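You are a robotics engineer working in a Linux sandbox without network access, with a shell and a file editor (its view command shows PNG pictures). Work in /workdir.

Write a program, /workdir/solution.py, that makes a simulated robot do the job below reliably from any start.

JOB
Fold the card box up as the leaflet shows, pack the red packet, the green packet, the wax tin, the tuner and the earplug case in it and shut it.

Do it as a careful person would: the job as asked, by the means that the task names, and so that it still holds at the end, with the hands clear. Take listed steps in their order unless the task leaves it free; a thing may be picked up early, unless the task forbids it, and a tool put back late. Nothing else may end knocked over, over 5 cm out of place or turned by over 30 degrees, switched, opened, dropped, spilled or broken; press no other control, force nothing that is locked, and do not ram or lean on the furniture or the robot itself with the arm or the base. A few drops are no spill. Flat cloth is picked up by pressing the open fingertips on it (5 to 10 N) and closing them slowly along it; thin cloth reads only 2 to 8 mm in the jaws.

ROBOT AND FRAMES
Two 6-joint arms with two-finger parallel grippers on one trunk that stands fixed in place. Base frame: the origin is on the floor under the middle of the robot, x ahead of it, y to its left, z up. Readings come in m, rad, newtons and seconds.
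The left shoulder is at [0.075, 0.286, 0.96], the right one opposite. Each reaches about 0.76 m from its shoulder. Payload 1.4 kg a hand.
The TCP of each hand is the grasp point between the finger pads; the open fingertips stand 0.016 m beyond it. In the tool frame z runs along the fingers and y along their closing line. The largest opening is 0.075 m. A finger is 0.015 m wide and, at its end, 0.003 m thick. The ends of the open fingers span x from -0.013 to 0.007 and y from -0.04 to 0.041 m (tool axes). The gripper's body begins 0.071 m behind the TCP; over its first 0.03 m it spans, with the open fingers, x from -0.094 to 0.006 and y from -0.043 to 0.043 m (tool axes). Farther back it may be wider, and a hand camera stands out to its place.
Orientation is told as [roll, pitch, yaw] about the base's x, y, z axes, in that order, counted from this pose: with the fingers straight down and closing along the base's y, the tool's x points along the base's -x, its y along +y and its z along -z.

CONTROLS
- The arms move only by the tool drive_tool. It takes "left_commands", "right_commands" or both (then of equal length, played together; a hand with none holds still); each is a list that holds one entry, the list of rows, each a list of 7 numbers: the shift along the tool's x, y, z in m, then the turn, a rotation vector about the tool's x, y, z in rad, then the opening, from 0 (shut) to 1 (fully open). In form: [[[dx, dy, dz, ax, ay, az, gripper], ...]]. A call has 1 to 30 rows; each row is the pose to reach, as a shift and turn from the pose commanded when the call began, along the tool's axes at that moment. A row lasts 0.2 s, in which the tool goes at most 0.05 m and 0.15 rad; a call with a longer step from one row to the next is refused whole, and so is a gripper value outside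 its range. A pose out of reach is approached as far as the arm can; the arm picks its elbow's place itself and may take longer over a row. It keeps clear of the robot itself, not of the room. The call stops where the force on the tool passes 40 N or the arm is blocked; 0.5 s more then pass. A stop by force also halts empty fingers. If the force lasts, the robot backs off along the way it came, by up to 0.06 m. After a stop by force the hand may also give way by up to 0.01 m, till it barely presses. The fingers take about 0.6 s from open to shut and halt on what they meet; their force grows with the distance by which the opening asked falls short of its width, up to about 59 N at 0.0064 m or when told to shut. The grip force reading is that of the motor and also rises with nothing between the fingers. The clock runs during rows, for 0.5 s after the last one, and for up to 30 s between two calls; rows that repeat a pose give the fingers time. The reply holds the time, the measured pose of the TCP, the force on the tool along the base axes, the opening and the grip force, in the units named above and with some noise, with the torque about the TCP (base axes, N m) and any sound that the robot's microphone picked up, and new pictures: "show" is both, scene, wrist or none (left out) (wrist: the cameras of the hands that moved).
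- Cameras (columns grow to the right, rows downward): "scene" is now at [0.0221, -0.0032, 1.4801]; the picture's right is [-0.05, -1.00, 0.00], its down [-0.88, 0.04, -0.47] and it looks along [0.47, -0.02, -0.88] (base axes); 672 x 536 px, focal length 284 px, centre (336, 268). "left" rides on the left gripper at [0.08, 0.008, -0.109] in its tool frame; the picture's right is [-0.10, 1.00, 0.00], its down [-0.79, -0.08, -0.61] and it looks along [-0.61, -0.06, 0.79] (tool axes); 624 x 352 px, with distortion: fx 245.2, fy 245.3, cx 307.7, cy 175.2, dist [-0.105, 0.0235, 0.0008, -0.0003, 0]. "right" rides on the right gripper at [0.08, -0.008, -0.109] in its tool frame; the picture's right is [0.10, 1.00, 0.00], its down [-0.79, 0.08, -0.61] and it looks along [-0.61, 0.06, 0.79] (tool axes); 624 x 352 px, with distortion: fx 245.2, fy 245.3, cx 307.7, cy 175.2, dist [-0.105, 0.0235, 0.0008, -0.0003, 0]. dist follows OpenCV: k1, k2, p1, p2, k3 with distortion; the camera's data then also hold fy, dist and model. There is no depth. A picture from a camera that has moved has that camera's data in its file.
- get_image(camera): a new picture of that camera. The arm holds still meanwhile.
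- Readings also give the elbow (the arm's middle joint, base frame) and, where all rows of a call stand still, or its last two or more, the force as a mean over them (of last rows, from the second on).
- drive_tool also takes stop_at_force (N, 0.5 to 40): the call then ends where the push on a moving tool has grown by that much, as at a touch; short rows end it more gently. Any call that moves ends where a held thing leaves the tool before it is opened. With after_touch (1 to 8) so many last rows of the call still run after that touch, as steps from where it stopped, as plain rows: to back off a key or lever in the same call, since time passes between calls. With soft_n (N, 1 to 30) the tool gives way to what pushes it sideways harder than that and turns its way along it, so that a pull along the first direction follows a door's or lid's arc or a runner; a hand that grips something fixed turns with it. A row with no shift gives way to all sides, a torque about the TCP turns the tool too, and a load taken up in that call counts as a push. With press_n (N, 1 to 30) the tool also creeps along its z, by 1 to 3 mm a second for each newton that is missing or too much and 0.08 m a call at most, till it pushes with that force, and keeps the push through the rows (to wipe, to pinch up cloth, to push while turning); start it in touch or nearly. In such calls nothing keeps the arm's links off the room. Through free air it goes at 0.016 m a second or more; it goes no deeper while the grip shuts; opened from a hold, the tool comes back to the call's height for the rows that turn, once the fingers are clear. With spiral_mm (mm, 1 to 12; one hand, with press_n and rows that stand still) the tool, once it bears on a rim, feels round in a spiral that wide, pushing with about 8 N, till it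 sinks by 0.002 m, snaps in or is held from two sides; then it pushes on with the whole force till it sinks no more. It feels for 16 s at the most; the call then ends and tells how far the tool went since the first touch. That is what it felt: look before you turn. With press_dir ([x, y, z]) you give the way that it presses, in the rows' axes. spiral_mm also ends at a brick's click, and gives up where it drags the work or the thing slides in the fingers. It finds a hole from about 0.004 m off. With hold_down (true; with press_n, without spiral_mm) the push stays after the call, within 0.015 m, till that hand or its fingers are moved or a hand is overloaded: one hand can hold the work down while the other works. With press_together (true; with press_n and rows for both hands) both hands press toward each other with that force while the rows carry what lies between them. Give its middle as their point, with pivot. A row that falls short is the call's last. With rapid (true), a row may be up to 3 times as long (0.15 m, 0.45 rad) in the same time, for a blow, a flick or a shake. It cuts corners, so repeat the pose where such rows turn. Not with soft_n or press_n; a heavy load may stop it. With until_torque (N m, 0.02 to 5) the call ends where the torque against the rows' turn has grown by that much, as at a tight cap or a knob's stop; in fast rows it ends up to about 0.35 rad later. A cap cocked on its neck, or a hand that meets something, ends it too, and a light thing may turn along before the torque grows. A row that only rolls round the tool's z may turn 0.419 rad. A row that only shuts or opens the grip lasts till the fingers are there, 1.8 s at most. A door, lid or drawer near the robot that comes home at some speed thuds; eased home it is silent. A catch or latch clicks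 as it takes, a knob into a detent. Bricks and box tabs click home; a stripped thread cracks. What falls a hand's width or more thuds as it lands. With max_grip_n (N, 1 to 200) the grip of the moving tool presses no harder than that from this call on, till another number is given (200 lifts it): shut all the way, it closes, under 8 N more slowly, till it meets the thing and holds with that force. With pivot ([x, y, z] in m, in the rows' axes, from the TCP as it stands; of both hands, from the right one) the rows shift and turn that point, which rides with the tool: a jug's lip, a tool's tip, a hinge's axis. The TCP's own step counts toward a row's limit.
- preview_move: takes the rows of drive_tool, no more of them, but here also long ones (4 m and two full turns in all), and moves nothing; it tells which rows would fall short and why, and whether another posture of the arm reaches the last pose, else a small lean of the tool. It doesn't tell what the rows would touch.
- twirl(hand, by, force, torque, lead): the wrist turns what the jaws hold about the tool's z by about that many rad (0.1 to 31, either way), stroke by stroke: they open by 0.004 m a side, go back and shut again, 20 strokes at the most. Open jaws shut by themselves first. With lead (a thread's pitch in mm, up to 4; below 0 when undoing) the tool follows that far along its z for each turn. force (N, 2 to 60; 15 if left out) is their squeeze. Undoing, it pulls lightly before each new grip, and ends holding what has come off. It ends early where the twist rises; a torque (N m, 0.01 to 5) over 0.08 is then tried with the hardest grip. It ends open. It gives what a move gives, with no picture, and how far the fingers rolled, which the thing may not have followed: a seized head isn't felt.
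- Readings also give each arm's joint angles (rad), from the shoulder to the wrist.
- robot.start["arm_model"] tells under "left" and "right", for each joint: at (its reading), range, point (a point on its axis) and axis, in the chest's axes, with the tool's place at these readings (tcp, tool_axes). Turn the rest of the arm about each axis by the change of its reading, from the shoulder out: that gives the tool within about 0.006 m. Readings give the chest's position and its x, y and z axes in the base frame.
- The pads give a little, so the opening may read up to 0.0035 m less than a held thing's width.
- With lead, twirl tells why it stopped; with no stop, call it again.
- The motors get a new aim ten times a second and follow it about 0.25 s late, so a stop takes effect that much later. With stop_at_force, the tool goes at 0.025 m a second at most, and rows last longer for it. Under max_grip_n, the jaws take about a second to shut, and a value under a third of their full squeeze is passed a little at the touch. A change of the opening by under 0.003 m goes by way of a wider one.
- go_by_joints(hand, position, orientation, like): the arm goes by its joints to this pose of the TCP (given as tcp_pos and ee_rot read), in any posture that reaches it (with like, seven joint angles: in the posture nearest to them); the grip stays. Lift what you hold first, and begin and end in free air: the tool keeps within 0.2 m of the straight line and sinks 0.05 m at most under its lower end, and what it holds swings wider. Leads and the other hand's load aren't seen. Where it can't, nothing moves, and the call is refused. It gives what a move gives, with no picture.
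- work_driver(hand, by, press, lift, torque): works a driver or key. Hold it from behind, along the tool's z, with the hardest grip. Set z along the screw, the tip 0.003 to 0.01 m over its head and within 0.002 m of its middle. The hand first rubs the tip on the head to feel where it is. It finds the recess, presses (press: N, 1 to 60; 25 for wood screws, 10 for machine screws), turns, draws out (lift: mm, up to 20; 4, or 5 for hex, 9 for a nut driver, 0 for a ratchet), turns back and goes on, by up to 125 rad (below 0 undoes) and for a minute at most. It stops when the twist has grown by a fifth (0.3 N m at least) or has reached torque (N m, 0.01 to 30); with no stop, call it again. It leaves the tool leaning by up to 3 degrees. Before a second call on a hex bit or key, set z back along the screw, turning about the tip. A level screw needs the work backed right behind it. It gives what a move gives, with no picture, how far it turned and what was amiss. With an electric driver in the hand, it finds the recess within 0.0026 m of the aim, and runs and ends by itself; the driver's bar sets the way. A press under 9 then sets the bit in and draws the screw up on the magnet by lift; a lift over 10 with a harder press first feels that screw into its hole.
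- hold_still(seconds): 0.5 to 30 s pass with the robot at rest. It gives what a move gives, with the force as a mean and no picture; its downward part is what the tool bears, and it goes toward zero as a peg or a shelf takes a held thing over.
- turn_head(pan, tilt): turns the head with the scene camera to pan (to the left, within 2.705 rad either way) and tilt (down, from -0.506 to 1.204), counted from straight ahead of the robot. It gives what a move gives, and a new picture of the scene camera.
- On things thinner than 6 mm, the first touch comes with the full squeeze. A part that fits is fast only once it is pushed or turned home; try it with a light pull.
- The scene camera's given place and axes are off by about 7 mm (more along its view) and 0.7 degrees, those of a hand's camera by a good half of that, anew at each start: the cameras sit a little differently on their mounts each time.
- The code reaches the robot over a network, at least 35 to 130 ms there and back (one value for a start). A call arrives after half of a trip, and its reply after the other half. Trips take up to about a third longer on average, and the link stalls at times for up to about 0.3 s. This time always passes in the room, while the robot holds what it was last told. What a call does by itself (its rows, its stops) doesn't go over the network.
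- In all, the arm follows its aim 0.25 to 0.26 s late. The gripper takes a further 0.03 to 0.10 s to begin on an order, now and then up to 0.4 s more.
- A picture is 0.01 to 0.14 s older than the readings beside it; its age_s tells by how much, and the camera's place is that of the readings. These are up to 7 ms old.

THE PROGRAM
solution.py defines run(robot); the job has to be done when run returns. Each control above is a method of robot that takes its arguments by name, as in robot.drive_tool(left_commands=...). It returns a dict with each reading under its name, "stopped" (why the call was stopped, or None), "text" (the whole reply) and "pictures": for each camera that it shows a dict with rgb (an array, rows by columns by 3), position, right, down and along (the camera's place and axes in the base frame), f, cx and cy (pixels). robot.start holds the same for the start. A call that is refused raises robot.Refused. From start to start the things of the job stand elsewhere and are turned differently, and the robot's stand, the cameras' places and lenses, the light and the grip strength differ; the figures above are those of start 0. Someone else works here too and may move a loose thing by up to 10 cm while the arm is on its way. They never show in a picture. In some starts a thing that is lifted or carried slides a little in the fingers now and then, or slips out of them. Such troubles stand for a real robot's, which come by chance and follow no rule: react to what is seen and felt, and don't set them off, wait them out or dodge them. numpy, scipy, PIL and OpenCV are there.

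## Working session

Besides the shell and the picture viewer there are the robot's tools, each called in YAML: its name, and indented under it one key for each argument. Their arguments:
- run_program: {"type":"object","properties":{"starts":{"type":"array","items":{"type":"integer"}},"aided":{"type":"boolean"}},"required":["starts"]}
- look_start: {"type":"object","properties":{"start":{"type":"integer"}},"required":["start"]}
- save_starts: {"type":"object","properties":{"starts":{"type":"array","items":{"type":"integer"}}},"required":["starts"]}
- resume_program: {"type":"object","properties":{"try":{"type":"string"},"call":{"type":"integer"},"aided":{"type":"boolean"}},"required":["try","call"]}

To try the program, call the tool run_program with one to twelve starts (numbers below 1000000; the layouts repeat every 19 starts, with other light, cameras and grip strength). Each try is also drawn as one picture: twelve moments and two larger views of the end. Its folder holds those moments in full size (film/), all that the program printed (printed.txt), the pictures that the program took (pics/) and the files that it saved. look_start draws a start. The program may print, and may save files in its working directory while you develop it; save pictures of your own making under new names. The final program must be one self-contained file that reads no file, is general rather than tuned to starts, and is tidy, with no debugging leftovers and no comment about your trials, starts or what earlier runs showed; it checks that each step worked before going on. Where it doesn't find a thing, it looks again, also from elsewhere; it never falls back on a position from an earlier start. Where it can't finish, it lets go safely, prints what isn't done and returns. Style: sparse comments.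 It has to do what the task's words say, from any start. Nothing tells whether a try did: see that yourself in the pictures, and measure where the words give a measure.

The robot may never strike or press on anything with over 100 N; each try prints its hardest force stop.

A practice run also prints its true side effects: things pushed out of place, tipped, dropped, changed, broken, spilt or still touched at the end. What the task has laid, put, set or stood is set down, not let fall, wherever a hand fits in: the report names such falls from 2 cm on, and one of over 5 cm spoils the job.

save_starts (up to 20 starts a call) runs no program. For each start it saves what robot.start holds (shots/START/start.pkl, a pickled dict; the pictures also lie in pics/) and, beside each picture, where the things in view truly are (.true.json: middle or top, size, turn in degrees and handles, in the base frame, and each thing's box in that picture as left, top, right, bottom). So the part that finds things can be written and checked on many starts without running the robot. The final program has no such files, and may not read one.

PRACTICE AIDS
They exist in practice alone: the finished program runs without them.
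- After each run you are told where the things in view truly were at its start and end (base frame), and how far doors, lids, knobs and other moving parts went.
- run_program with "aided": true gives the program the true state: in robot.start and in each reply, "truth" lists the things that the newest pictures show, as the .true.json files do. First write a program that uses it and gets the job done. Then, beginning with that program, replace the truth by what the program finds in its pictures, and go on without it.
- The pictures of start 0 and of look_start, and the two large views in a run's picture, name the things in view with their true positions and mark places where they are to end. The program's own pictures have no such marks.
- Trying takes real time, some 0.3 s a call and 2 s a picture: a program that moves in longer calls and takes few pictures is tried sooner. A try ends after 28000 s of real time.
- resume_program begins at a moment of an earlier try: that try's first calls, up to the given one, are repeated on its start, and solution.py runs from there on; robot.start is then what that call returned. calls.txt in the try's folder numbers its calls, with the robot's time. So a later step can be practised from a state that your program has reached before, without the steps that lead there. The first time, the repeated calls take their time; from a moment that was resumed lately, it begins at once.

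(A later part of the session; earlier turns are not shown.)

```bash
cd /workdir && wc -l src/*.py && cat exp.py dev.py stub.py build.py S.sh T.sh
```

```text
  188 src/p1_arm.py
  169 src/p2_motion.py
  130 src/p3_box.py
  216 src/p4_vision.py
   66 src/p4b_track.py
   91 src/p5_moves.py
   86 src/p5b_push.py
  477 src/p6_job.py
  159 src/p7_goods.py
  122 src/p8_main.py
 1704 total
from dev import *
MODE[0]='eye'
class Stop(Exception): pass
def main(robot):
    J=begin(robot,*FROM)
    if not FROM: J.prepare()
    else:
        at=[l.split(' ',1)[1].strip() for l in open(f'/workdir/runs/{FROM[0]}/log.txt') if l.startswith(f'@{FROM[1]} ')]; old=Bench.achieve
        def achieve(s,what,*a):
            if at and what.replace('folding the ','')!=at[0]: return
            at.clear(); old(s,what,*a)
        Bench.achieve=achieve
    if STOP:
        def stop(*a): raise Stop()
        setattr(Job,STOP,stop)
    J.fold_up(); J.fill(); J.close()
FROM=()
STOP=None
"""dev harness: loads src/*.py into one namespace, with logging"""
import glob, pickle, os, time, traceback
os.environ.setdefault('OPENBLAS_NUM_THREADS','1')
import numpy as np
np.set_printoptions(suppress=True,precision=1,linewidth=250)
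_log=None; T0=time.time()
def note(*a):
    global _log
    a=[round(float(x),2) if isinstance(x,(float,np.floating)) else x for x in a]
    if os.getcwd()=='/workdir': print(*a); return
    if _log is None: _log=open('log.txt','w')
    print(*a,file=_log,flush=True)
for f in sorted(glob.glob('/workdir/src/p*.py')): exec(compile(open(f).read(),f,'exec'))
SHORT={'left wing':'lw','right wing':'rw','right front ear':'rfe','left front ear':'lfe','right back ear':'rbe','left back ear':'lbe','right side':'rs','left side':'ls'}
MINE={'wall top':'top','inner wall':'inner','front wall':'front','back wall':'back','lid flap':'flap','left lid wing':'left wing','right lid wing':'right wing'}
class Spy:
    """wraps the robot: counts calls and keeps the truth"""
    gauge=None; zt=(0,0)
    def __init__(s,robot):
        s.robot=robot; s.start=robot.start; s.Refused=robot.Refused; s.n=0; s.hist=[]; s.true={}; s.seen={}; s.shown={}; s.things={}; s.take(robot.start)
    def take(s,r):
        for t in r.get('truth',[]):
            s.things[t['name']]=t
            if t['name']=='card box': s.true.update(x=t['centre'][0],y=t['centre'][1],yaw=t['yaw']); s.zt=(t['centre'][2]*1e3-721.5,t['tilt'])
            elif 'now' in t: n=t['name'][9:]; n=MINE.get(n,n); s.true[n]=t['now']; s.seen[n]=s.n
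    def news(s):
        o=[]; d=dict(s.true)
        if 'x' in d: d.update(x=d['x']*1e3,y=d['y']*1e3,z=s.zt[0],tilt=s.zt[1])
        for k,v in d.items():
            if abs(v-s.shown.get(k,0))>(6 if k in 'xy' else 2.1): s.shown[k]=v; o.append(f"{SHORT.get(k,k)}={v:.0f}")
        return ' '.join(o)
    def setgauge(s,box): s.gauge=(vec(s.true['x'],s.true['y'],0),vec(box['x'],box['y'],0),box['yaw']-s.true['yaw'])
    def box(s):
        b=Box(**s.true)
        if s.gauge is None: return b
        a,c,d=s.gauge;p=c+rz(d)@(vec(b['x'],b['y'],0)-a)
        return b.changed(dict(x=p[0],y=p[1],yaw=b['yaw']+d))
    def __getattr__(s,k):
        def f(**kw):
            s.n+=1; r=getattr(s.robot,k)(**kw); s.take(r); return r
        return f
JOB=[]; MODE=['true']; _tr=None
_drive=Hands.drive
def drive(s,rows,options):
    global _tr
    try: return _drive(s,rows,options)
    finally:
        if MODE[0]!='dry' and JOB and JOB[0].box:
            r=s.reply; b=JOB[0].box; Y=rz(b['yaw']); o=[]; f=lambda v,k: ','.join(f'{x:.{k}f}' for x in v)
            extra=[l[:160] for l in r['text'].split('\n') if l and not l.startswith(('left_','right_','t:','chest','head','left joints','right joints','stops so'))]
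            for h in rows:
                p,R=s.pose(h); o.append(f"{h[0]}({f((p+R[:,2]*FINGERTIP-b.at(0,0,0))@Y*1e3,0)}) e({f((p-s.aim(h)[0])@Y*1e3,0)}) F({f(r[h+'_wrist_force']@Y,0)}) g{s.gap(h)*1e3:.1f}/{s.squeeze(h):.0f}")
            _tr=_tr or [open('trace.txt','w'),{}]; old=s.robot.shown; s.robot.shown=_tr[1]
            print(s.robot.n,where()[-1],*o,s.robot.news(),*extra,file=_tr[0],flush=True); s.robot.shown=old
Hands.drive=drive
def trace(e): return [f'{f.name}:{f.lineno}' for f in traceback.extract_tb(e.__traceback__) if f.filename[-12:-10]!='p2' and '/src/' in f.filename][-3:]
def where(): return [f'{f.name}:{f.lineno}' for f in traceback.extract_stack() if any(k in f.filename for k in('p4_','p6','p7','p8','exp'))]
def mark(J,what):
    if MODE[0]=='dry': return
    R=J.robot
    if R.gauge is None and 'x' in R.true: R.setgauge(J.box)
    pickle.dump(({k:v for k,v in J.hands.__dict__.items() if k not in('robot','reply')},{k:v for k,v in J.__dict__.items() if k not in('robot','hands')},(R.true,R.gauge,R.things)),open(f'state{R.n}.pkl','wb'))
    note(f'@{R.n}',what.replace('folding the ',''))
def begin(robot,run=None,n=0):
    if run: robot.start={**robot.start,'pictures':pickle.load(open('/workdir/shots/0/start.pkl','rb'))['pictures']}
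    J=Job(robot); JOB[:]=[J]
    if run:
        h,j,(true,robot.gauge,things)=pickle.load(open(glob.glob(f'/workdir/runs/{run}')[0]+f'/state{n}.pkl','rb'))
        J.hands.__dict__.update(h); J.__dict__.update(j); robot.true={**true,**robot.true}; robot.things={**things,**robot.things}; robot.n=n; robot.news()
        if MODE[0]=='dry': robot.robot.at={h:(*J.hands.sent[h],J.hands.opening[h]) for h in J.hands.sent}; J.hands.reply=robot.robot.reply()
    return J
_look=Bench.look; _watch=Bench.watch
def watch(s):
    views=_watch(s)
    if MODE[0]!='dry':
        R=s.robot
        pickle.dump(dict(views=[dict(png=cv2.imencode('.png',s.hands.shots[k]['rgb'])[1],meta={a:b for a,b in s.hands.shots[k].items() if a!='rgb'},eye=v.eye,axes=v.axes,hidden=np.packbits(v.hidden>0)) for k,v in zip(('scene','right','left'),views)],
            prior=LOOK[0],changes=LOOK[1],true=R.box().state if R.true else None,fresh=[k for k,n in R.seen.items() if n>R.n-4],things=R.things,gauge=R.gauge),open(f'look{R.n:03d}.pkl','wb'))
    LOOK[2:]=[views]; return views
Bench.watch=watch; LOOK=[None,None]
_picture=Hands.picture
def picture(s,name):
    v=Hands.last=_picture(s,name); Hands.shots[name]=s.reply['pictures'][name]; return v
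Hands.picture=picture; Hands.shots={}
def look(s,changes=None,**k):
    R=s.robot; LOOK[:]=[s.box.state,changes]; old=s.box
    if MODE[0]=='dry':
        s.watch(); s.expect(changes or {})
        if s.box['front']>50: s.hands.clicks=2
        return
    if MODE[0]=='eye': _look(s,changes,**k)
    else:
        views=s.watch(); R.true.update({k:v for k,v in (changes or {}).items() if R.seen.get(k,0)<R.n-6})
        s.box=refine(views[:1],R.box(),{'x':.01,'y':.01,'yaw':3},(4,3,2))
    if R.true:
        t=R.box(); d={k:(s.box[k]-t[k])*(1e3 if k in 'xy' else 1) for k in t.state if k in PLACE or R.seen.get(k,0)>R.n-4}
        note('  >',R.news(),*[f'!{SHORT.get(k,k)}{v:+.0f}' for k,v in d.items() if abs(v)>(2.5 if k in PLACE else 5)],*[f'?{SHORT.get(k,k)}{s.box[k]:.0f}' for k in changes or {} if k not in d])
    else: note('  >',*[f"{SHORT.get(k,k)}={v*(1e3 if k in 'xy' else 1):.0f}" for k,v in s.box.state.items() if abs(v-old[k])>(.008 if k in 'xy' else 4)])
Bench.look=look
_seek=Job.seek
def seek(s,camera,things,reach):
    if MODE[0]=='dry': return things if camera!='scene' else [Thing(t.name,s.box.at(*GOODS[t.name][1],0) if t.name in DONE else (.45+.05*i,-.3+.07*(i%2)),85,1.5) for i,t in enumerate(things)]
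    found=_seek(s,camera,things,reach); R=s.robot; v=Hands.last; k=camera
    pickle.dump(dict(views=[dict(png=cv2.imencode('.png',s.hands.shots[k]['rgb'])[1],meta={a:b for a,b in s.hands.shots[k].items() if a!='rgb'},eye=v.eye,axes=v.axes,hidden=np.packbits(v.hidden>0))],camera=k,asked=things,found=found,reach=reach,grey=s.grey[k],box=s.box.state,things=R.things),open(f'seek{R.n:03d}.pkl','wb'))
    return found
Job.seek=seek; DONE=set(); _pack=Job.pack
def pack(s,name):
    DONE.add(name); _pack(s,name); R=s.robot; t=s.goods[name]
    if MODE[0]!='dry':
        note('  seen',t and ((t.place-s.box.at(0,0,0))@rz(s.box['yaw']))[:2]*1e3,t and t.score,*(['true',((vec(*R.things[name]['centre'])-vec(R.true['x'],R.true['y'],.732))@rz(R.true['yaw']))*1e3,R.things[name].get('yaw',0)-R.true['yaw']] if name in R.things else []))
Job.pack=pack
class Fake:
    class Refused(Exception): pass
    def __init__(s):
        s.at={h:(vec(.3,y,.9),DOWN,.075) for h,y in(('left',.4),('right',-.4))}; s.start=s.reply(); s.rows=0; s.arms={h:Arm(h) for h in s.at}
        s.start['pictures']=pickle.load(open('/workdir/shots/0/start.pkl','rb'))['pictures']; s.held=.002
    def reply(s):
        r={'text':'','stopped':None}
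        for h,(p,R,g) in s.at.items(): r.update({h+'_tcp_pos':p-getattr(s,'lag',0)*(h=='right'),h+'_ee_rot':Rotation.from_matrix(R@DOWN).as_euler('xyz'),h+'_finger_gap':.05 if abs(g-.02)<1e-6 else g if g>1e-6 else s.held,h+'_gripper_force':0,h+'_wrist_force':np.zeros(3)})
        return r
    def drive_tool(s,**k):
        rows={h:k.get(h+'_commands',[[]])[0] for h in s.at}; at0=dict(s.at); m=(1,); near=(1,)
        for i in range(max(map(len,rows.values()))):
            s.rows+=1
            for h,(p,R,g) in at0.items():
                if rows[h]:
                    r=rows[h][i]; s.at[h]=(p+R@r[:3],R@rotv(r[3:6]),r[6]*.075)
                    if s.at[h][0][2]>.728: m=min(m,(round(s.arms[h].room(*s.at[h]),3),h,i))
            a,b=(s.arms[h].spheres(*s.at[h]) for h in s.at); d=(np.linalg.norm(a[:,None,:3]-b[None,:,:3],axis=2)-a[:,None,3]-b[None,:,3]); near=min(near,(round(d.min(),3),*map(int,np.unravel_index(d.argmin(),d.shape)),i))
        if 'swing(rest + 2' in ''.join(traceback.format_stack()[:-1]): s.lag=rz(JOB[0].box['yaw'])@vec(0,.03,.04)
        else: s.lag=0
        if m[0]<.002: print('ROOM',*m,where()[-2:])
        if near[0]<.02: print('NEAR',*near,where()[-2:])
        return s.reply()
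    def hold_still(s,**k): return s.reply()
    def go_by_joints(s,**k): return s.reply()
import sys, time
sys.path.insert(0,'/workdir')
import dev, exp
def run(robot):
    spy=dev.Spy(robot)
    try: exp.main(spy)
    except Exception as e: dev.note('ERR',dev.trace(e),repr(e))
    dev.note('END',spy.n,'calls',round(time.time()-dev.T0),'s wall',round(time.process_time()),'s cpu')
import glob,re,sys,ast
out=[]
for f in sorted(glob.glob('/workdir/src/p*.py')):
    out+=[l for l in open(f) if not re.match(r'\s*(note|mark)\(',l) and '#DEV' not in l]
s=''.join(out); ast.parse(s)
assert not re.search(r'\b(note|mark|trace)\(|PLAN\b|robot\.(true|news)',s)
open(sys.argv[1] if sys.argv[1:] else '/workdir/solution.py','w').write(s); print(len(out),'lines',max(map(len,out)))
for d in $(ls -d /workdir/runs/* | tail -${1:-1}); do echo "== $(basename $d): $(grep '^@' $d/log.txt | cut -d' ' -f2- | sed -E 's/packing the //; s/ the (top of the )?front wall//' | uniq -c | awk '{n=$1; $1=""; k=substr($0,2); e=1; if(k~/side|bending|^back/) e=2; if(k~/flap|wing|locking/) e=3; if(n!=e) printf "%s x%d, ",k,n}') flats $(grep -c ^flat $d/log.txt)"; grep -E 'TROUBLE|ERR|unreach|missing' $d/log.txt | sed -E 's/  +/ /g; s/the force on the tool passed its limit a?/FORCE/' | cut -c1-150 | uniq -c | head -8; echo $(grep '  seen' $d/log.txt | sed -E 's/.*true//; s/\.[0-9]? */ /g; s/ +/ /g; s/\[ /[/; s/ \]/]/') '|' $(tail -3 $d/log.txt | grep -v ERR); done
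awk -v a=$2 -v b=$3 '$1>=a && $1<=b' /workdir/runs/$1/trace.txt | cut -c1-${4:-260}
```

```bash
cd /workdir && cat src/p1_arm.py src/p2_motion.py src/p3_box.py
```

```text
"""Fold a card mailer box from its flat blank, pack five things in it and shut it."""
import collections
import contextlib
import functools
import itertools
import re

import cv2
import numpy as np
from scipy.ndimage import gaussian_filter1d
from scipy.optimize import least_squares
from scipy.spatial import ConvexHull
from scipy.spatial.transform import Rotation

TABLE = 0.72
TABLE_FROM = 0.275
FINGERTIP = 0.016
OPENING = 0.075
UP = np.array([0.0, 0.0, 1.0])
DOWN = np.diag([-1.0, 1.0, -1.0])
LIMITS = np.array([[-2.583, 3.019], [-1.535, 2.059], [0.035, 3.054],
                   [-1.535, 1.535], [0.035, 3.106], [-2.059, 2.059]])
STIFFNESS = np.array([80.0, 80.0, 85.0, 12.0, 11.0, 11.0])


class Trouble(Exception):
    """An attempt at a step did not work."""


class Failure(Exception):
    """A step cannot be done."""


def vec(*v):
    return np.array(v, float)


def unit(v):
    return v / np.linalg.norm(v, axis=-1, keepdims=True)


def rotv(v):
    return cv2.Rodrigues(np.asarray(v, float))[0]


def rotvec(R):
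    return Rotation.from_matrix(R).as_rotvec()


def rx(deg):
    return rotv([np.radians(deg), 0, 0])


def ry(deg):
    return rotv([0, np.radians(deg), 0])


def rz(deg):
    return rotv([0, 0, np.radians(deg)])


def wrap(deg, period=360):
    return (deg + period / 2) % period - period / 2


def cross(a, b):
    return vec(a[1] * b[2] - a[2] * b[1], a[2] * b[0] - a[0] * b[2], a[0] * b[1] - a[1] * b[0])


class Arm:
    """Kinematics of one arm, and the difference between where it reads and where it is."""

    # joint offsets, base shift, base tilt, sag of the joints, camera shift, camera turn
    PRIOR = np.r_[[0] * 11, 0.01, 0.015, 0.05, 0.1, 0.1, [0] * 6]
    SPREAD = np.r_[[0.04] * 6, [0.02] * 3, [0.005] * 2, 0.008, 0.01, 0.03, 0.04, 0.1, [0.005] * 3, [0.007] * 3]

    def __init__(self, name):
        self.name = name
        self.side = 1.0 if name == 'left' else -1.0
        self.base = vec(0.06, 0.3 * self.side, 0.96)
        self.error, self.mount, self.hidden = self.PRIOR.copy(), None, 0

    @property
    def root(self):
        return self.base + self.error[6:9]

    def bearing(self, p):
        return np.degrees(np.arctan2(p[1] - self.root[1], p[0] - self.root[0]))

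    def joints(self, p, R):
        """Joint angles for a read pose, and their margin to the limits."""
        wrist = p - R @ [0.044, 0, 0.1663] - self.base
        az = np.arctan2(wrist[1], wrist[0])
        out, z = vec(np.cos(az), np.sin(az), 0), R[:, 2]
        lean = np.arcsin(max(-1, min(1, z[1] * out[0] - z[0] * out[1])))
        pitch = np.arctan2(z @ out, z[2]) % (2 * np.pi)
        u, v = wrist @ out - 0.02 - 0.074 * np.sin(pitch), wrist[2] - 0.074 * np.cos(pitch)
        c = (u * u + v * v - 0.264 ** 2 - 0.2523 ** 2) / (2 * 0.264 * 0.2523)
        bend = np.arccos(max(-1, min(1, c)))
        lift = np.arctan2(u, v) - np.arctan2(0.2523 * np.sin(bend), 0.264 + 0.2523 * np.cos(bend))
        x = np.cos(pitch) * out - np.sin(pitch) * UP
        roll = np.arctan2(cross(x, R[:, 0]) @ z, x @ R[:, 0])
        q = vec(-self.side * az, lift, bend + 0.2402, pitch - lift - bend - 0.2402,
                np.pi / 2 + self.side * lean, -self.side * roll)
        return q, min((q - LIMITS[:, 0]).min(), (LIMITS[:, 1] - q).min(), (0.99 - c) * 2)

    def chain(self, q):
        """Tool pose and the places of shoulder, elbow and both wrist joints."""
        out = vec(np.cos(q[0]), -self.side * np.sin(q[0]), 0)

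        def way(a):
            return np.sin(a) * out + np.cos(a) * UP
        shoulder = self.base + 0.02 * out
        elbow = shoulder + 0.264 * way(q[1])
        fore = elbow + 0.2523 * way(q[1] + q[2] - 0.2402)
        pitch, lean = q[1] + q[2] + q[3], self.side * (q[4] - np.pi / 2)
        wrist = fore + 0.074 * way(pitch)
        z = np.cos(lean) * way(pitch) + np.sin(lean) * cross(UP, out)
        x = rotv(-self.side * q[5] * z) @ way(pitch + np.pi / 2)
        R = np.array([x, cross(z, x), z]).T
        return wrist + R @ [0.044, 0, 0.1663], R, (shoulder, elbow, fore, wrist)

    def levers(self, q):
        """Lever of the hand's weight about each joint but the first."""
        _, R, (shoulder, elbow, fore, wrist) = self.chain(q)
        across = cross(UP, unit(shoulder - self.base))
        weight = wrist + R @ [0.015, 0, 0.06]
        axes = (across, across, across, self.side * cross(unit(wrist - fore), across), -self.side * R[:, 2])
        return np.array([-cross(a, weight - at)[2] for a, at in zip(axes, (shoulder, elbow, fore, wrist, wrist))])

    def placed(self, q, levers, error):
        p, R, _ = self.chain(q + error[:6] + np.r_[0, error[11:16] * levers])
        tilt = rotv([error[9], error[10], 0])
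        return self.base + tilt @ (p - self.base) + error[6:9], tilt @ R

    def camera(self, p, R, error):
        return p + R @ (self.mount[0] + error[16:19]), R @ rotv(error[19:]) @ self.mount[1]

    def real(self, p, R):
        q = self.joints(p, R)[0]
        return self.placed(q, self.levers(q), self.error)

    def read(self, p, R):
        tilt = rotv([self.error[9], self.error[10], 0]).T
        q = self.joints(self.base + tilt @ (p - self.error[6:9] - self.base), tilt @ R)[0] - self.error[:6]
        return self.chain(q - np.r_[0, self.error[11:16] * self.levers(q)])[:2]

    def margin(self, p, R):
        return min(self.joints(p - self.error[6:9], R)[1] + 0.02, self.joints(*self.read(p, R))[1])

    def as_far_as(self, poses):
        """The part of a path that is in reach."""
        return list(itertools.takewhile(lambda pose: self.margin(*pose[:2]) > 0, poses))

    def pushing(self, pose, force, at, torque=np.zeros(3)):
        """The pose to command so that the soft arm stays at this one while it pushes with a force at a point."""
        q = self.joints(*pose[:2])[0]
        (p, R, _), give = self.chain(q), np.zeros(6)
        for j, step in enumerate(np.eye(6) * 1e-5):
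            moved, turned, _ = self.chain(q + step)
            spin = rotvec(turned @ R.T)
            give[j] = (force @ (moved - p + cross(spin, at - p)) + torque @ spin) / 1e-5 / STIFFNESS[j]
        return (*self.chain(q + give)[:2], pose[2])

    def spheres(self, p, R, gap):
        """Rows of x, y, z and radius that cover the hand (but for its fingertips) and the forearm."""
        y = gap / 2
        hand = [(x, s * w, z, r) for s in (1, -1) for x, w, z, r in (
            (-0.002, y + 0.007, -0.035, 0.008), (-0.045, y + 0.007, -0.035, 0.008),
            (-0.008, y + 0.014, -0.06, 0.015), (-0.08, y + 0.01, -0.065, 0.015),
            (-0.01, 0.027, -0.086, 0.018), (-0.044, 0.027, -0.086, 0.018), (-0.078, 0.027, -0.086, 0.018))]
        hand += [(-0.044, 0, z, 0.03) for z in (-0.11, -0.14, -0.175)]
        hand = np.array(hand + [(0.088, 0.008 * self.side, -0.12, 0.024), (0.04, 0, -0.135, 0.01)])
        hand[:, :3] = hand[:, :3] @ R.T + p
        shoulder, elbow, fore, wrist = self.chain(self.joints(p, R)[0])[2]
        motor = wrist + 0.07 * cross(unit(wrist - fore), cross(UP, unit(shoulder - self.base)))
        links = [[*(fore + (elbow - fore) * t), 0.038] for t in np.arange(0, 1, 0.15)]
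        return np.vstack([hand, [*motor, 0.038], [*wrist, 0.038], links])

    def room(self, p, R, gap=OPENING):
        """Clearance of the arm from the table and from the robot's stand."""
        x, _, z, r = self.spheres(*self.read(p, R), gap).T
        stand = np.hypot(np.maximum(x - 0.168, 0), np.maximum(z - 0.865, 0)) - r
        return min(stand.min(), (self.spheres(p, R, gap)[:, 2] - r - TABLE).min())

    def ease(self, pose):
        """Below nought where a pose cannot be had, 1 where it is well clear of all limits."""
        return min(1, self.margin(*pose[:2]) / 0.15, (self.room(*pose) - 0.01) / 0.025)


# place, heading and lean of a parked hand
WATCH = {'left': ((0.29, 0.43, 0.9), -58, 28), 'right': ((0.27, -0.16, 0.92), 70, 34)}
ASIDE = {'left': ((0.25, 0.52, 0.95), 45, 0), 'right': ((0.3, -0.47, 0.93), -20, 0)}


class Hands:
    """Moves the hands to real poses; a pose is (TCP, tool axes, opening in m)."""

    def __init__(self, robot):
        self.robot = robot
        self.reply = robot.start
        self.arms = {h: Arm(h) for h in ('left', 'right')}
        self.sent = {h: self.reading(h) for h in self.arms}
        self.opening = {h: min(OPENING, self.gap(h)) for h in self.arms}
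        self.lost, self.clicks, self.head = set(), 0, None
        for h, arm in self.arms.items():
            view, (p, R) = View(robot.start['pictures'][h]), self.reading(h)
            arm.mount = R.T @ (view.eye - p), R.T @ view.axes

    def reading(self, h):
        return vec(*self.reply[h + '_tcp_pos']), Rotation.from_euler('xyz', self.reply[h + '_ee_rot']).as_matrix() @ DOWN

    def pose(self, h):
        return self.arms[h].real(*self.reading(h))

    def aim(self, h):
        return (*self.arms[h].real(*self.sent[h]), self.opening[h])

    def gap(self, h):
        return self.reply[h + '_finger_gap']

    def squeeze(self, h):
        return self.reply[h + '_gripper_force']

    def rows(self, paths, speed, turn):
        rows = {h: [] for h in paths}
        last = {h: self.aim(h) for h in paths}
        for i in range(max(map(len, paths.values()))):
            goal = {h: path[min(i, len(path) - 1)] for h, path in paths.items()}
            spin = {h: rotvec(last[h][1].T @ goal[h][1]) for h in paths}
            time = max(max(np.linalg.norm(goal[h][0] - last[h][0]) / speed, np.linalg.norm(spin[h]) / turn) for h in paths)
            count = max(1, int(np.ceil(time / 0.2)))
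            for h in paths:
                (p, R, gap), (q, _, to) = last[h], goal[h]
                rows[h] += [(p + (q - p) * t, R @ rotv(spin[h] * t), gap + (to - gap) * t)
                            for t in np.arange(1, count + 1) / count]
            last = goal
        return rows

    def move(self, paths, speed=0.2, turn=0.65, wait=0, anyhow=False, carrying=False, **options):
        """Drive the hands through their lists of poses."""
        rows = {h: part + part[-1:] * wait for h, part in self.rows(paths, speed, turn).items()}
        for h in rows:
            if not anyhow and min(self.arms[h].margin(p, R) for p, R, _ in rows[h]) < min(-0.01, self.arms[h].margin(*self.aim(h)[:2]) - 0.02):
                note('unreachable', *[(i, len(rows[h]), p * 1e3, np.degrees(self.arms[h].joints(p, R)[0])) for i, (p, R, _) in enumerate(rows[h]) if self.arms[h].margin(p, R) < -0.01][:1])
                raise Trouble(f'the {h} hand cannot reach')
        for i in range(0, len(rows[h]), 30):
            stopped = self.drive({h: [(*self.arms[h].read(p, R), gap) for p, R, gap in part[i:i + 30]]
                                  for h, part in rows.items()}, options)
            if stopped and 'left the tool' in stopped and not carrying:
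                row = re.search(r'in row (\d+)', self.reply['text'])
                done = min(i + (int(row[1]) if row else 30), len(rows[h]) - 1)
                return self.move({h: part[done:] for h, part in rows.items()}, 0.2, 0.65, **options)
            if stopped:
                raise Trouble(stopped)

    def drive(self, rows, options):
        commands = {}
        for h, part in rows.items():
            p0, R0 = self.sent[h]
            commands[h + '_commands'] = [[np.r_[R0.T @ (p - p0), rotvec(R0.T @ R), np.clip(gap / OPENING, 0, 1)].tolist()
                                          for p, R, gap in part]]
        try:
            self.reply = self.robot.drive_tool(**commands, **options)
        except self.robot.Refused as refusal:
            raise Trouble(f'a move was refused: {refusal}')
        for h, part in rows.items():
            self.sent[h], self.opening[h] = part[-1][:2], part[-1][2]
        self.listen()
        stopped = 'a move fell short' if 'out of reach' in self.reply['text'] else self.reply['stopped']
        if stopped:
            self.sent = {h: self.reading(h) for h in self.arms}
            self.lost = set(self.arms)
        return stopped

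    def listen(self):
        self.clicks += ''.join(re.findall(r'heard.*', self.reply['text'])).count('click')

    def hold(self, seconds):
        self.reply = {**self.reply, **self.robot.hold_still(seconds=seconds)}
        self.listen()

    def go(self, h, *poses, **options):
        return self.move({h: poses}, **options)

    def travel(self, h, pose, over=0.08, **options):
        """Go to a pose through free air, turning as the joints allow and keeping the TCP over a height."""
        arm, ends = self.arms[h], []
        for p, R, gap in (self.aim(h), pose):
            rise = max(0, TABLE + over - p[2])
            while rise > 0 and arm.margin(p + rise * UP, R) < 0.02:
                rise -= 0.01
            ends.append((p + max(0, rise) * UP, R, gap))
        a, b = (arm.joints(*arm.read(p, R))[0] for p, R, _ in ends)
        path = []
        for t in np.linspace(0, 1, int(np.abs(b - a).max() / 0.25) + 2)[1:-1]:
            p, R = arm.real(*arm.chain(a + (b - a) * t)[:2])
            dip = max(0, min(end[0][2] for end in ends) - p[2])
            path.append((p + dip * UP if arm.margin(p + dip * UP, R) > 0 else p, R, pose[2]))
        self.go(h, ends[0], *path, ends[1], pose, **options)

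    def settle(self, h, pose, within=0.001, **options):
        """Go to a pose and take out what the joints' friction leaves; returns the pose commanded."""
        p, R, gap = pose
        self.go(h, pose, speed=0.1, **options)
        for _ in range(4):
            at, axes = self.pose(h)
            if np.linalg.norm(pose[0] - at) < within:
                break
            p, R = p + 0.7 * (pose[0] - at), rotv(0.7 * rotvec(pose[1] @ axes.T)) @ R
            self.go(h, (p, R, gap), **options)
        return p, R, gap

    def park(self, h, aside=False):
        """Put a hand where its camera watches the work, or right out of the way."""
        p, heading, lean = (ASIDE if aside else WATCH)[h]
        pose = vec(*p), rz(heading) @ ry(-lean) @ DOWN, OPENING
        if np.linalg.norm(self.aim(h)[0] - p) > 0.0005:
            self.travel(h, pose, 0.14)
        if h in self.lost:
            # After a stop only a move by joints makes the commanded pose known again.
            p, R = self.sent[h] = self.arms[h].read(*pose[:2])
            try:
                self.reply = {**self.reply, **self.robot.go_by_joints(
                    hand=h, position=p.tolist(), orientation=Rotation.from_matrix(R @ DOWN).as_euler('xyz').tolist())}
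                self.lost.discard(h)
            except self.robot.Refused:
                self.sent[h] = self.reading(h)

    def withdraw(self):
        """Let go and get both hands clear, from wherever they are."""
        low = sorted((h for h in self.arms if np.linalg.norm(self.pose(h)[0] - WATCH[h][0]) > 0.03), reverse=True)
        for h in low:
            pose = *self.pose(h), min(OPENING, self.gap(h) + 0.02)
            for path in ([pose] * 4, [backed(pose, 0.04)], [raised(backed(pose, 0.04), 0.05)]):
                with contextlib.suppress(Trouble):
                    self.go(h, *path, speed=0.08, anyhow=True)
        for h in ('right', 'left') * 2:
            with contextlib.suppress(Trouble):
                self.park(h)

    def camera(self, h, p, R):
        """Where a hand's camera really is at a read pose."""
        arm = self.arms[h]
        return arm.camera(*arm.real(p, R), arm.error)

    def picture(self, name):
        self.reply = {**self.reply, **self.robot.get_image(camera=name)}
        view = View(self.reply['pictures'][name])
        if name in self.arms:
            view.eye, view.axes = self.camera(name, *self.reading(name))
            view.hidden = view.hidden + self.arms[name].hidden
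        elif self.head:
            view.eye, view.axes = self.head
        for h in self.arms.keys() - {name}:
            view.hide(self.arms[h].spheres(*self.pose(h), self.gap(h)))
        return view


def mirrored(half):
    return half + [(-x, y) for x, y in half[::-1]]


def panel_table():
    """Each panel of the blank: parent, a point on its crease, the way it lies from there, outline (mm)."""
    table = {
        'floor': (None, (0, 0), (0, 1), mirrored([(91.5, -71.5), (91.5, 71.5)])),
        'front': ('floor', (0, -71.5), (0, -1), mirrored([(89.5, -116.5), (89.5, -71.5)])),
        'top': ('front', (0, -116.5), (0, -1), mirrored([(89, -123.5), (89, -116.5)])),
        'inner': ('top', (0, -123.5), (0, -1), mirrored(
            [(33, -166), (36, -169), (65, -169), (68, -166), (86.5, -166), (89, -123.5)])),
        'back': ('floor', (0, 71.5), (0, 1), mirrored([(89.5, 71.5), (89.5, 116.5)])),
        'lid': ('back', (0, 116.5), (0, 1), mirrored([(86.5, 116.5), (86.5, 249.5)])),
        'flap': ('lid', (0, 249.5), (0, 1), mirrored([(83, 249.5), (69, 287)]))}
    for s, side in ((1, 'right'), (-1, 'left')):
        for name, parent, (x, y), (u, v), outline in (
                ('side', 'floor', (91.5, 0), (1, 0), [(91.5, -68.5), (136.5, -68.5), (136.5, 68.5), (91.5, 68.5)]),
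                ('front ear', side + ' side', (115, -68.5), (0, -1),
                 [(94.5, -126.5), (125.5, -126.5), (135, -107), (135, -68.5), (94.5, -68.5)]),
                ('back ear', side + ' side', (115, 68.5), (0, 1),
                 [(94.5, 68.5), (135, 68.5), (135, 101), (123.5, 120.7), (94.5, 120.7)]),
                ('wing', 'lid', (86.5, 190), (1, 0),
                 [(86.5, 121), (100, 129), (110, 140), (118, 152), (124.5, 167), (124.5, 229), (86.5, 242.7)])):
            table[f'{side} {name}'] = (parent, (s * x, y), (s * u, v), [(s * a, b) for a, b in outline[::s]])
    return {name: (parent, vec(*at, 0) / 1000, vec(*way, 0), np.array(outline) / 1000)
            for name, (parent, at, way, outline) in table.items()}


PANELS = panel_table()
CARD = 0.003


def edge_points(name, step=0.005):
    """Points on a panel's free edges and on its crease: place, outward way, whether on the crease."""
    parent, at, way, outline = PANELS[name]
    rows = []
    for a, b in zip(outline, np.roll(outline, -1, 0)):
        length, along = np.linalg.norm(b - a), unit(b - a)
        out = vec(along[1], -along[0], 0)
        if any(p == name and w @ out > 0.999 for p, _, w, _ in PANELS.values()):
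            continue
        crease = parent is not None and way @ out < -0.999
        rows += [[*(a + along * s), 0, *out, crease] for s in np.arange(0.003, length - 0.002, step)]
    return np.array(rows).reshape(-1, 7)


def lineage(name):
    return [name] + lineage(PANELS[name][0]) if name else []


EDGES = {name: edge_points(name) for name in PANELS}
BOUNDS = {name: ConvexHull(panel[3]).equations for name, panel in PANELS.items()}
HANGS_ON = {name: np.array([name in lineage(other) for other in PANELS]) for name in PANELS}


class Box:
    """Where the floor lies (x, y in m; yaw in degrees) and how far each crease is folded (degrees)."""

    def __init__(self, x, y, yaw, **folds):
        self.state = {'x': x, 'y': y, 'yaw': yaw, **dict.fromkeys(PANELS, 0.0), **folds}
        self.frames = {'floor': (vec(x, y, TABLE + CARD / 2), rz(yaw))}

    def __getitem__(self, key):
        return self.state[key]

    def changed(self, changes):
        return Box(**{**self.state, **changes})

    @property
    def place(self):
        return vec(self['x'], self['y'], self['yaw'])

    def rim(self):
        """Points along the free edges, in the floor's frame."""
        home = self.changed({'x': 0, 'y': 0, 'yaw': 0})
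        frames = ((home.frame(name), e[e[:, 6] == 0, :3]) for name, e in EDGES.items())
        return np.vstack([points @ R.T + p for (p, R), points in frames])[::7]

    def frame(self, name='floor'):
        """Shift and turn that take a panel from the flat blank to where it is."""
        if name not in self.frames:
            parent, at, way, _ = PANELS[name]
            (p, R), fold = self.frame(parent), rotv(cross(way, UP) * np.radians(self[name]))
            self.frames[name] = p + R @ (at - fold @ at), R @ fold
        return self.frames[name]

    def corners(self, name):
        p, R = self.frame(name)
        return PANELS[name][3] @ R[:, :2].T + p

    def motion(self, key, points, panels):
        """How points on these panels move as one figure of the state grows."""
        if key in ('x', 'y'):
            return np.eye(3)['xy'.index(key)]
        if key == 'yaw':
            return np.radians(np.cross(UP, points - self.at(0, 0, 0)))
        (p, R), (_, at, way, _) = self.frame(key), PANELS[key]
        return np.radians(np.cross(R @ cross(way, UP), points - p - R @ at)) * HANGS_ON[key][panels, None]

    def at(self, x, y, z):
        """A point given in mm from the floor's middle, z from the table."""
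        return vec(self['x'], self['y'], TABLE) + rz(self['yaw']) @ vec(x, y, z) / 1000

    def edges(self, eye):
        """Edge points seen from a place: point, outward way, way along, whether a crease, whether on the outline, panel."""
        parts = []
        for i, (name, e) in enumerate(EDGES.items()):
            p, R = self.frame(name)
            face = np.tile(R[:, 2] * np.sign((eye - p) @ R[:, 2]) * CARD / 2, (len(e), 1))
            parts.append((e[:, :3] @ R.T + p + face, face, e[:, 3:6] @ R.T, e[:, [4, 3, 5]] * [-1, 1, 1] @ R.T, e[:, 6] > 0, np.full(len(e), i)))
        points, face, out, along, crease, panel = map(np.concatenate, zip(*parts))
        seen = self.depth(eye, points) > 1 - 0.004 / np.linalg.norm(points - eye, axis=1)
        behind = 2 * face * ((((eye - points) * out).sum(1) > 0) & (points[:, 2] > TABLE + 1.5 * CARD))[:, None]
        outline = np.isinf(self.depth(eye, points - behind + 0.008 * out)) & ~crease
        return [part[seen] for part in (points - behind * outline[:, None], out, along, crease, outline, panel)]

    def depth(self, eye, points):
        """How far along the rays from the eye to these points the card is met first."""
        nearest = np.full(len(points), np.inf)
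        for name in PANELS:
            p, R = self.frame(name)
            start, rays = (eye - p) @ R, (points - eye) @ R
            t = -start[2] / (rays[:, 2] + 1e-12)
            met = (start + t[:, None] * rays) * [1, 1, 0] + UP
            hit = ((BOUNDS[name] @ met.T).max(0) < 0) & (t > 0)
            nearest[hit] = np.minimum(nearest[hit], t[hit])
        return nearest
```

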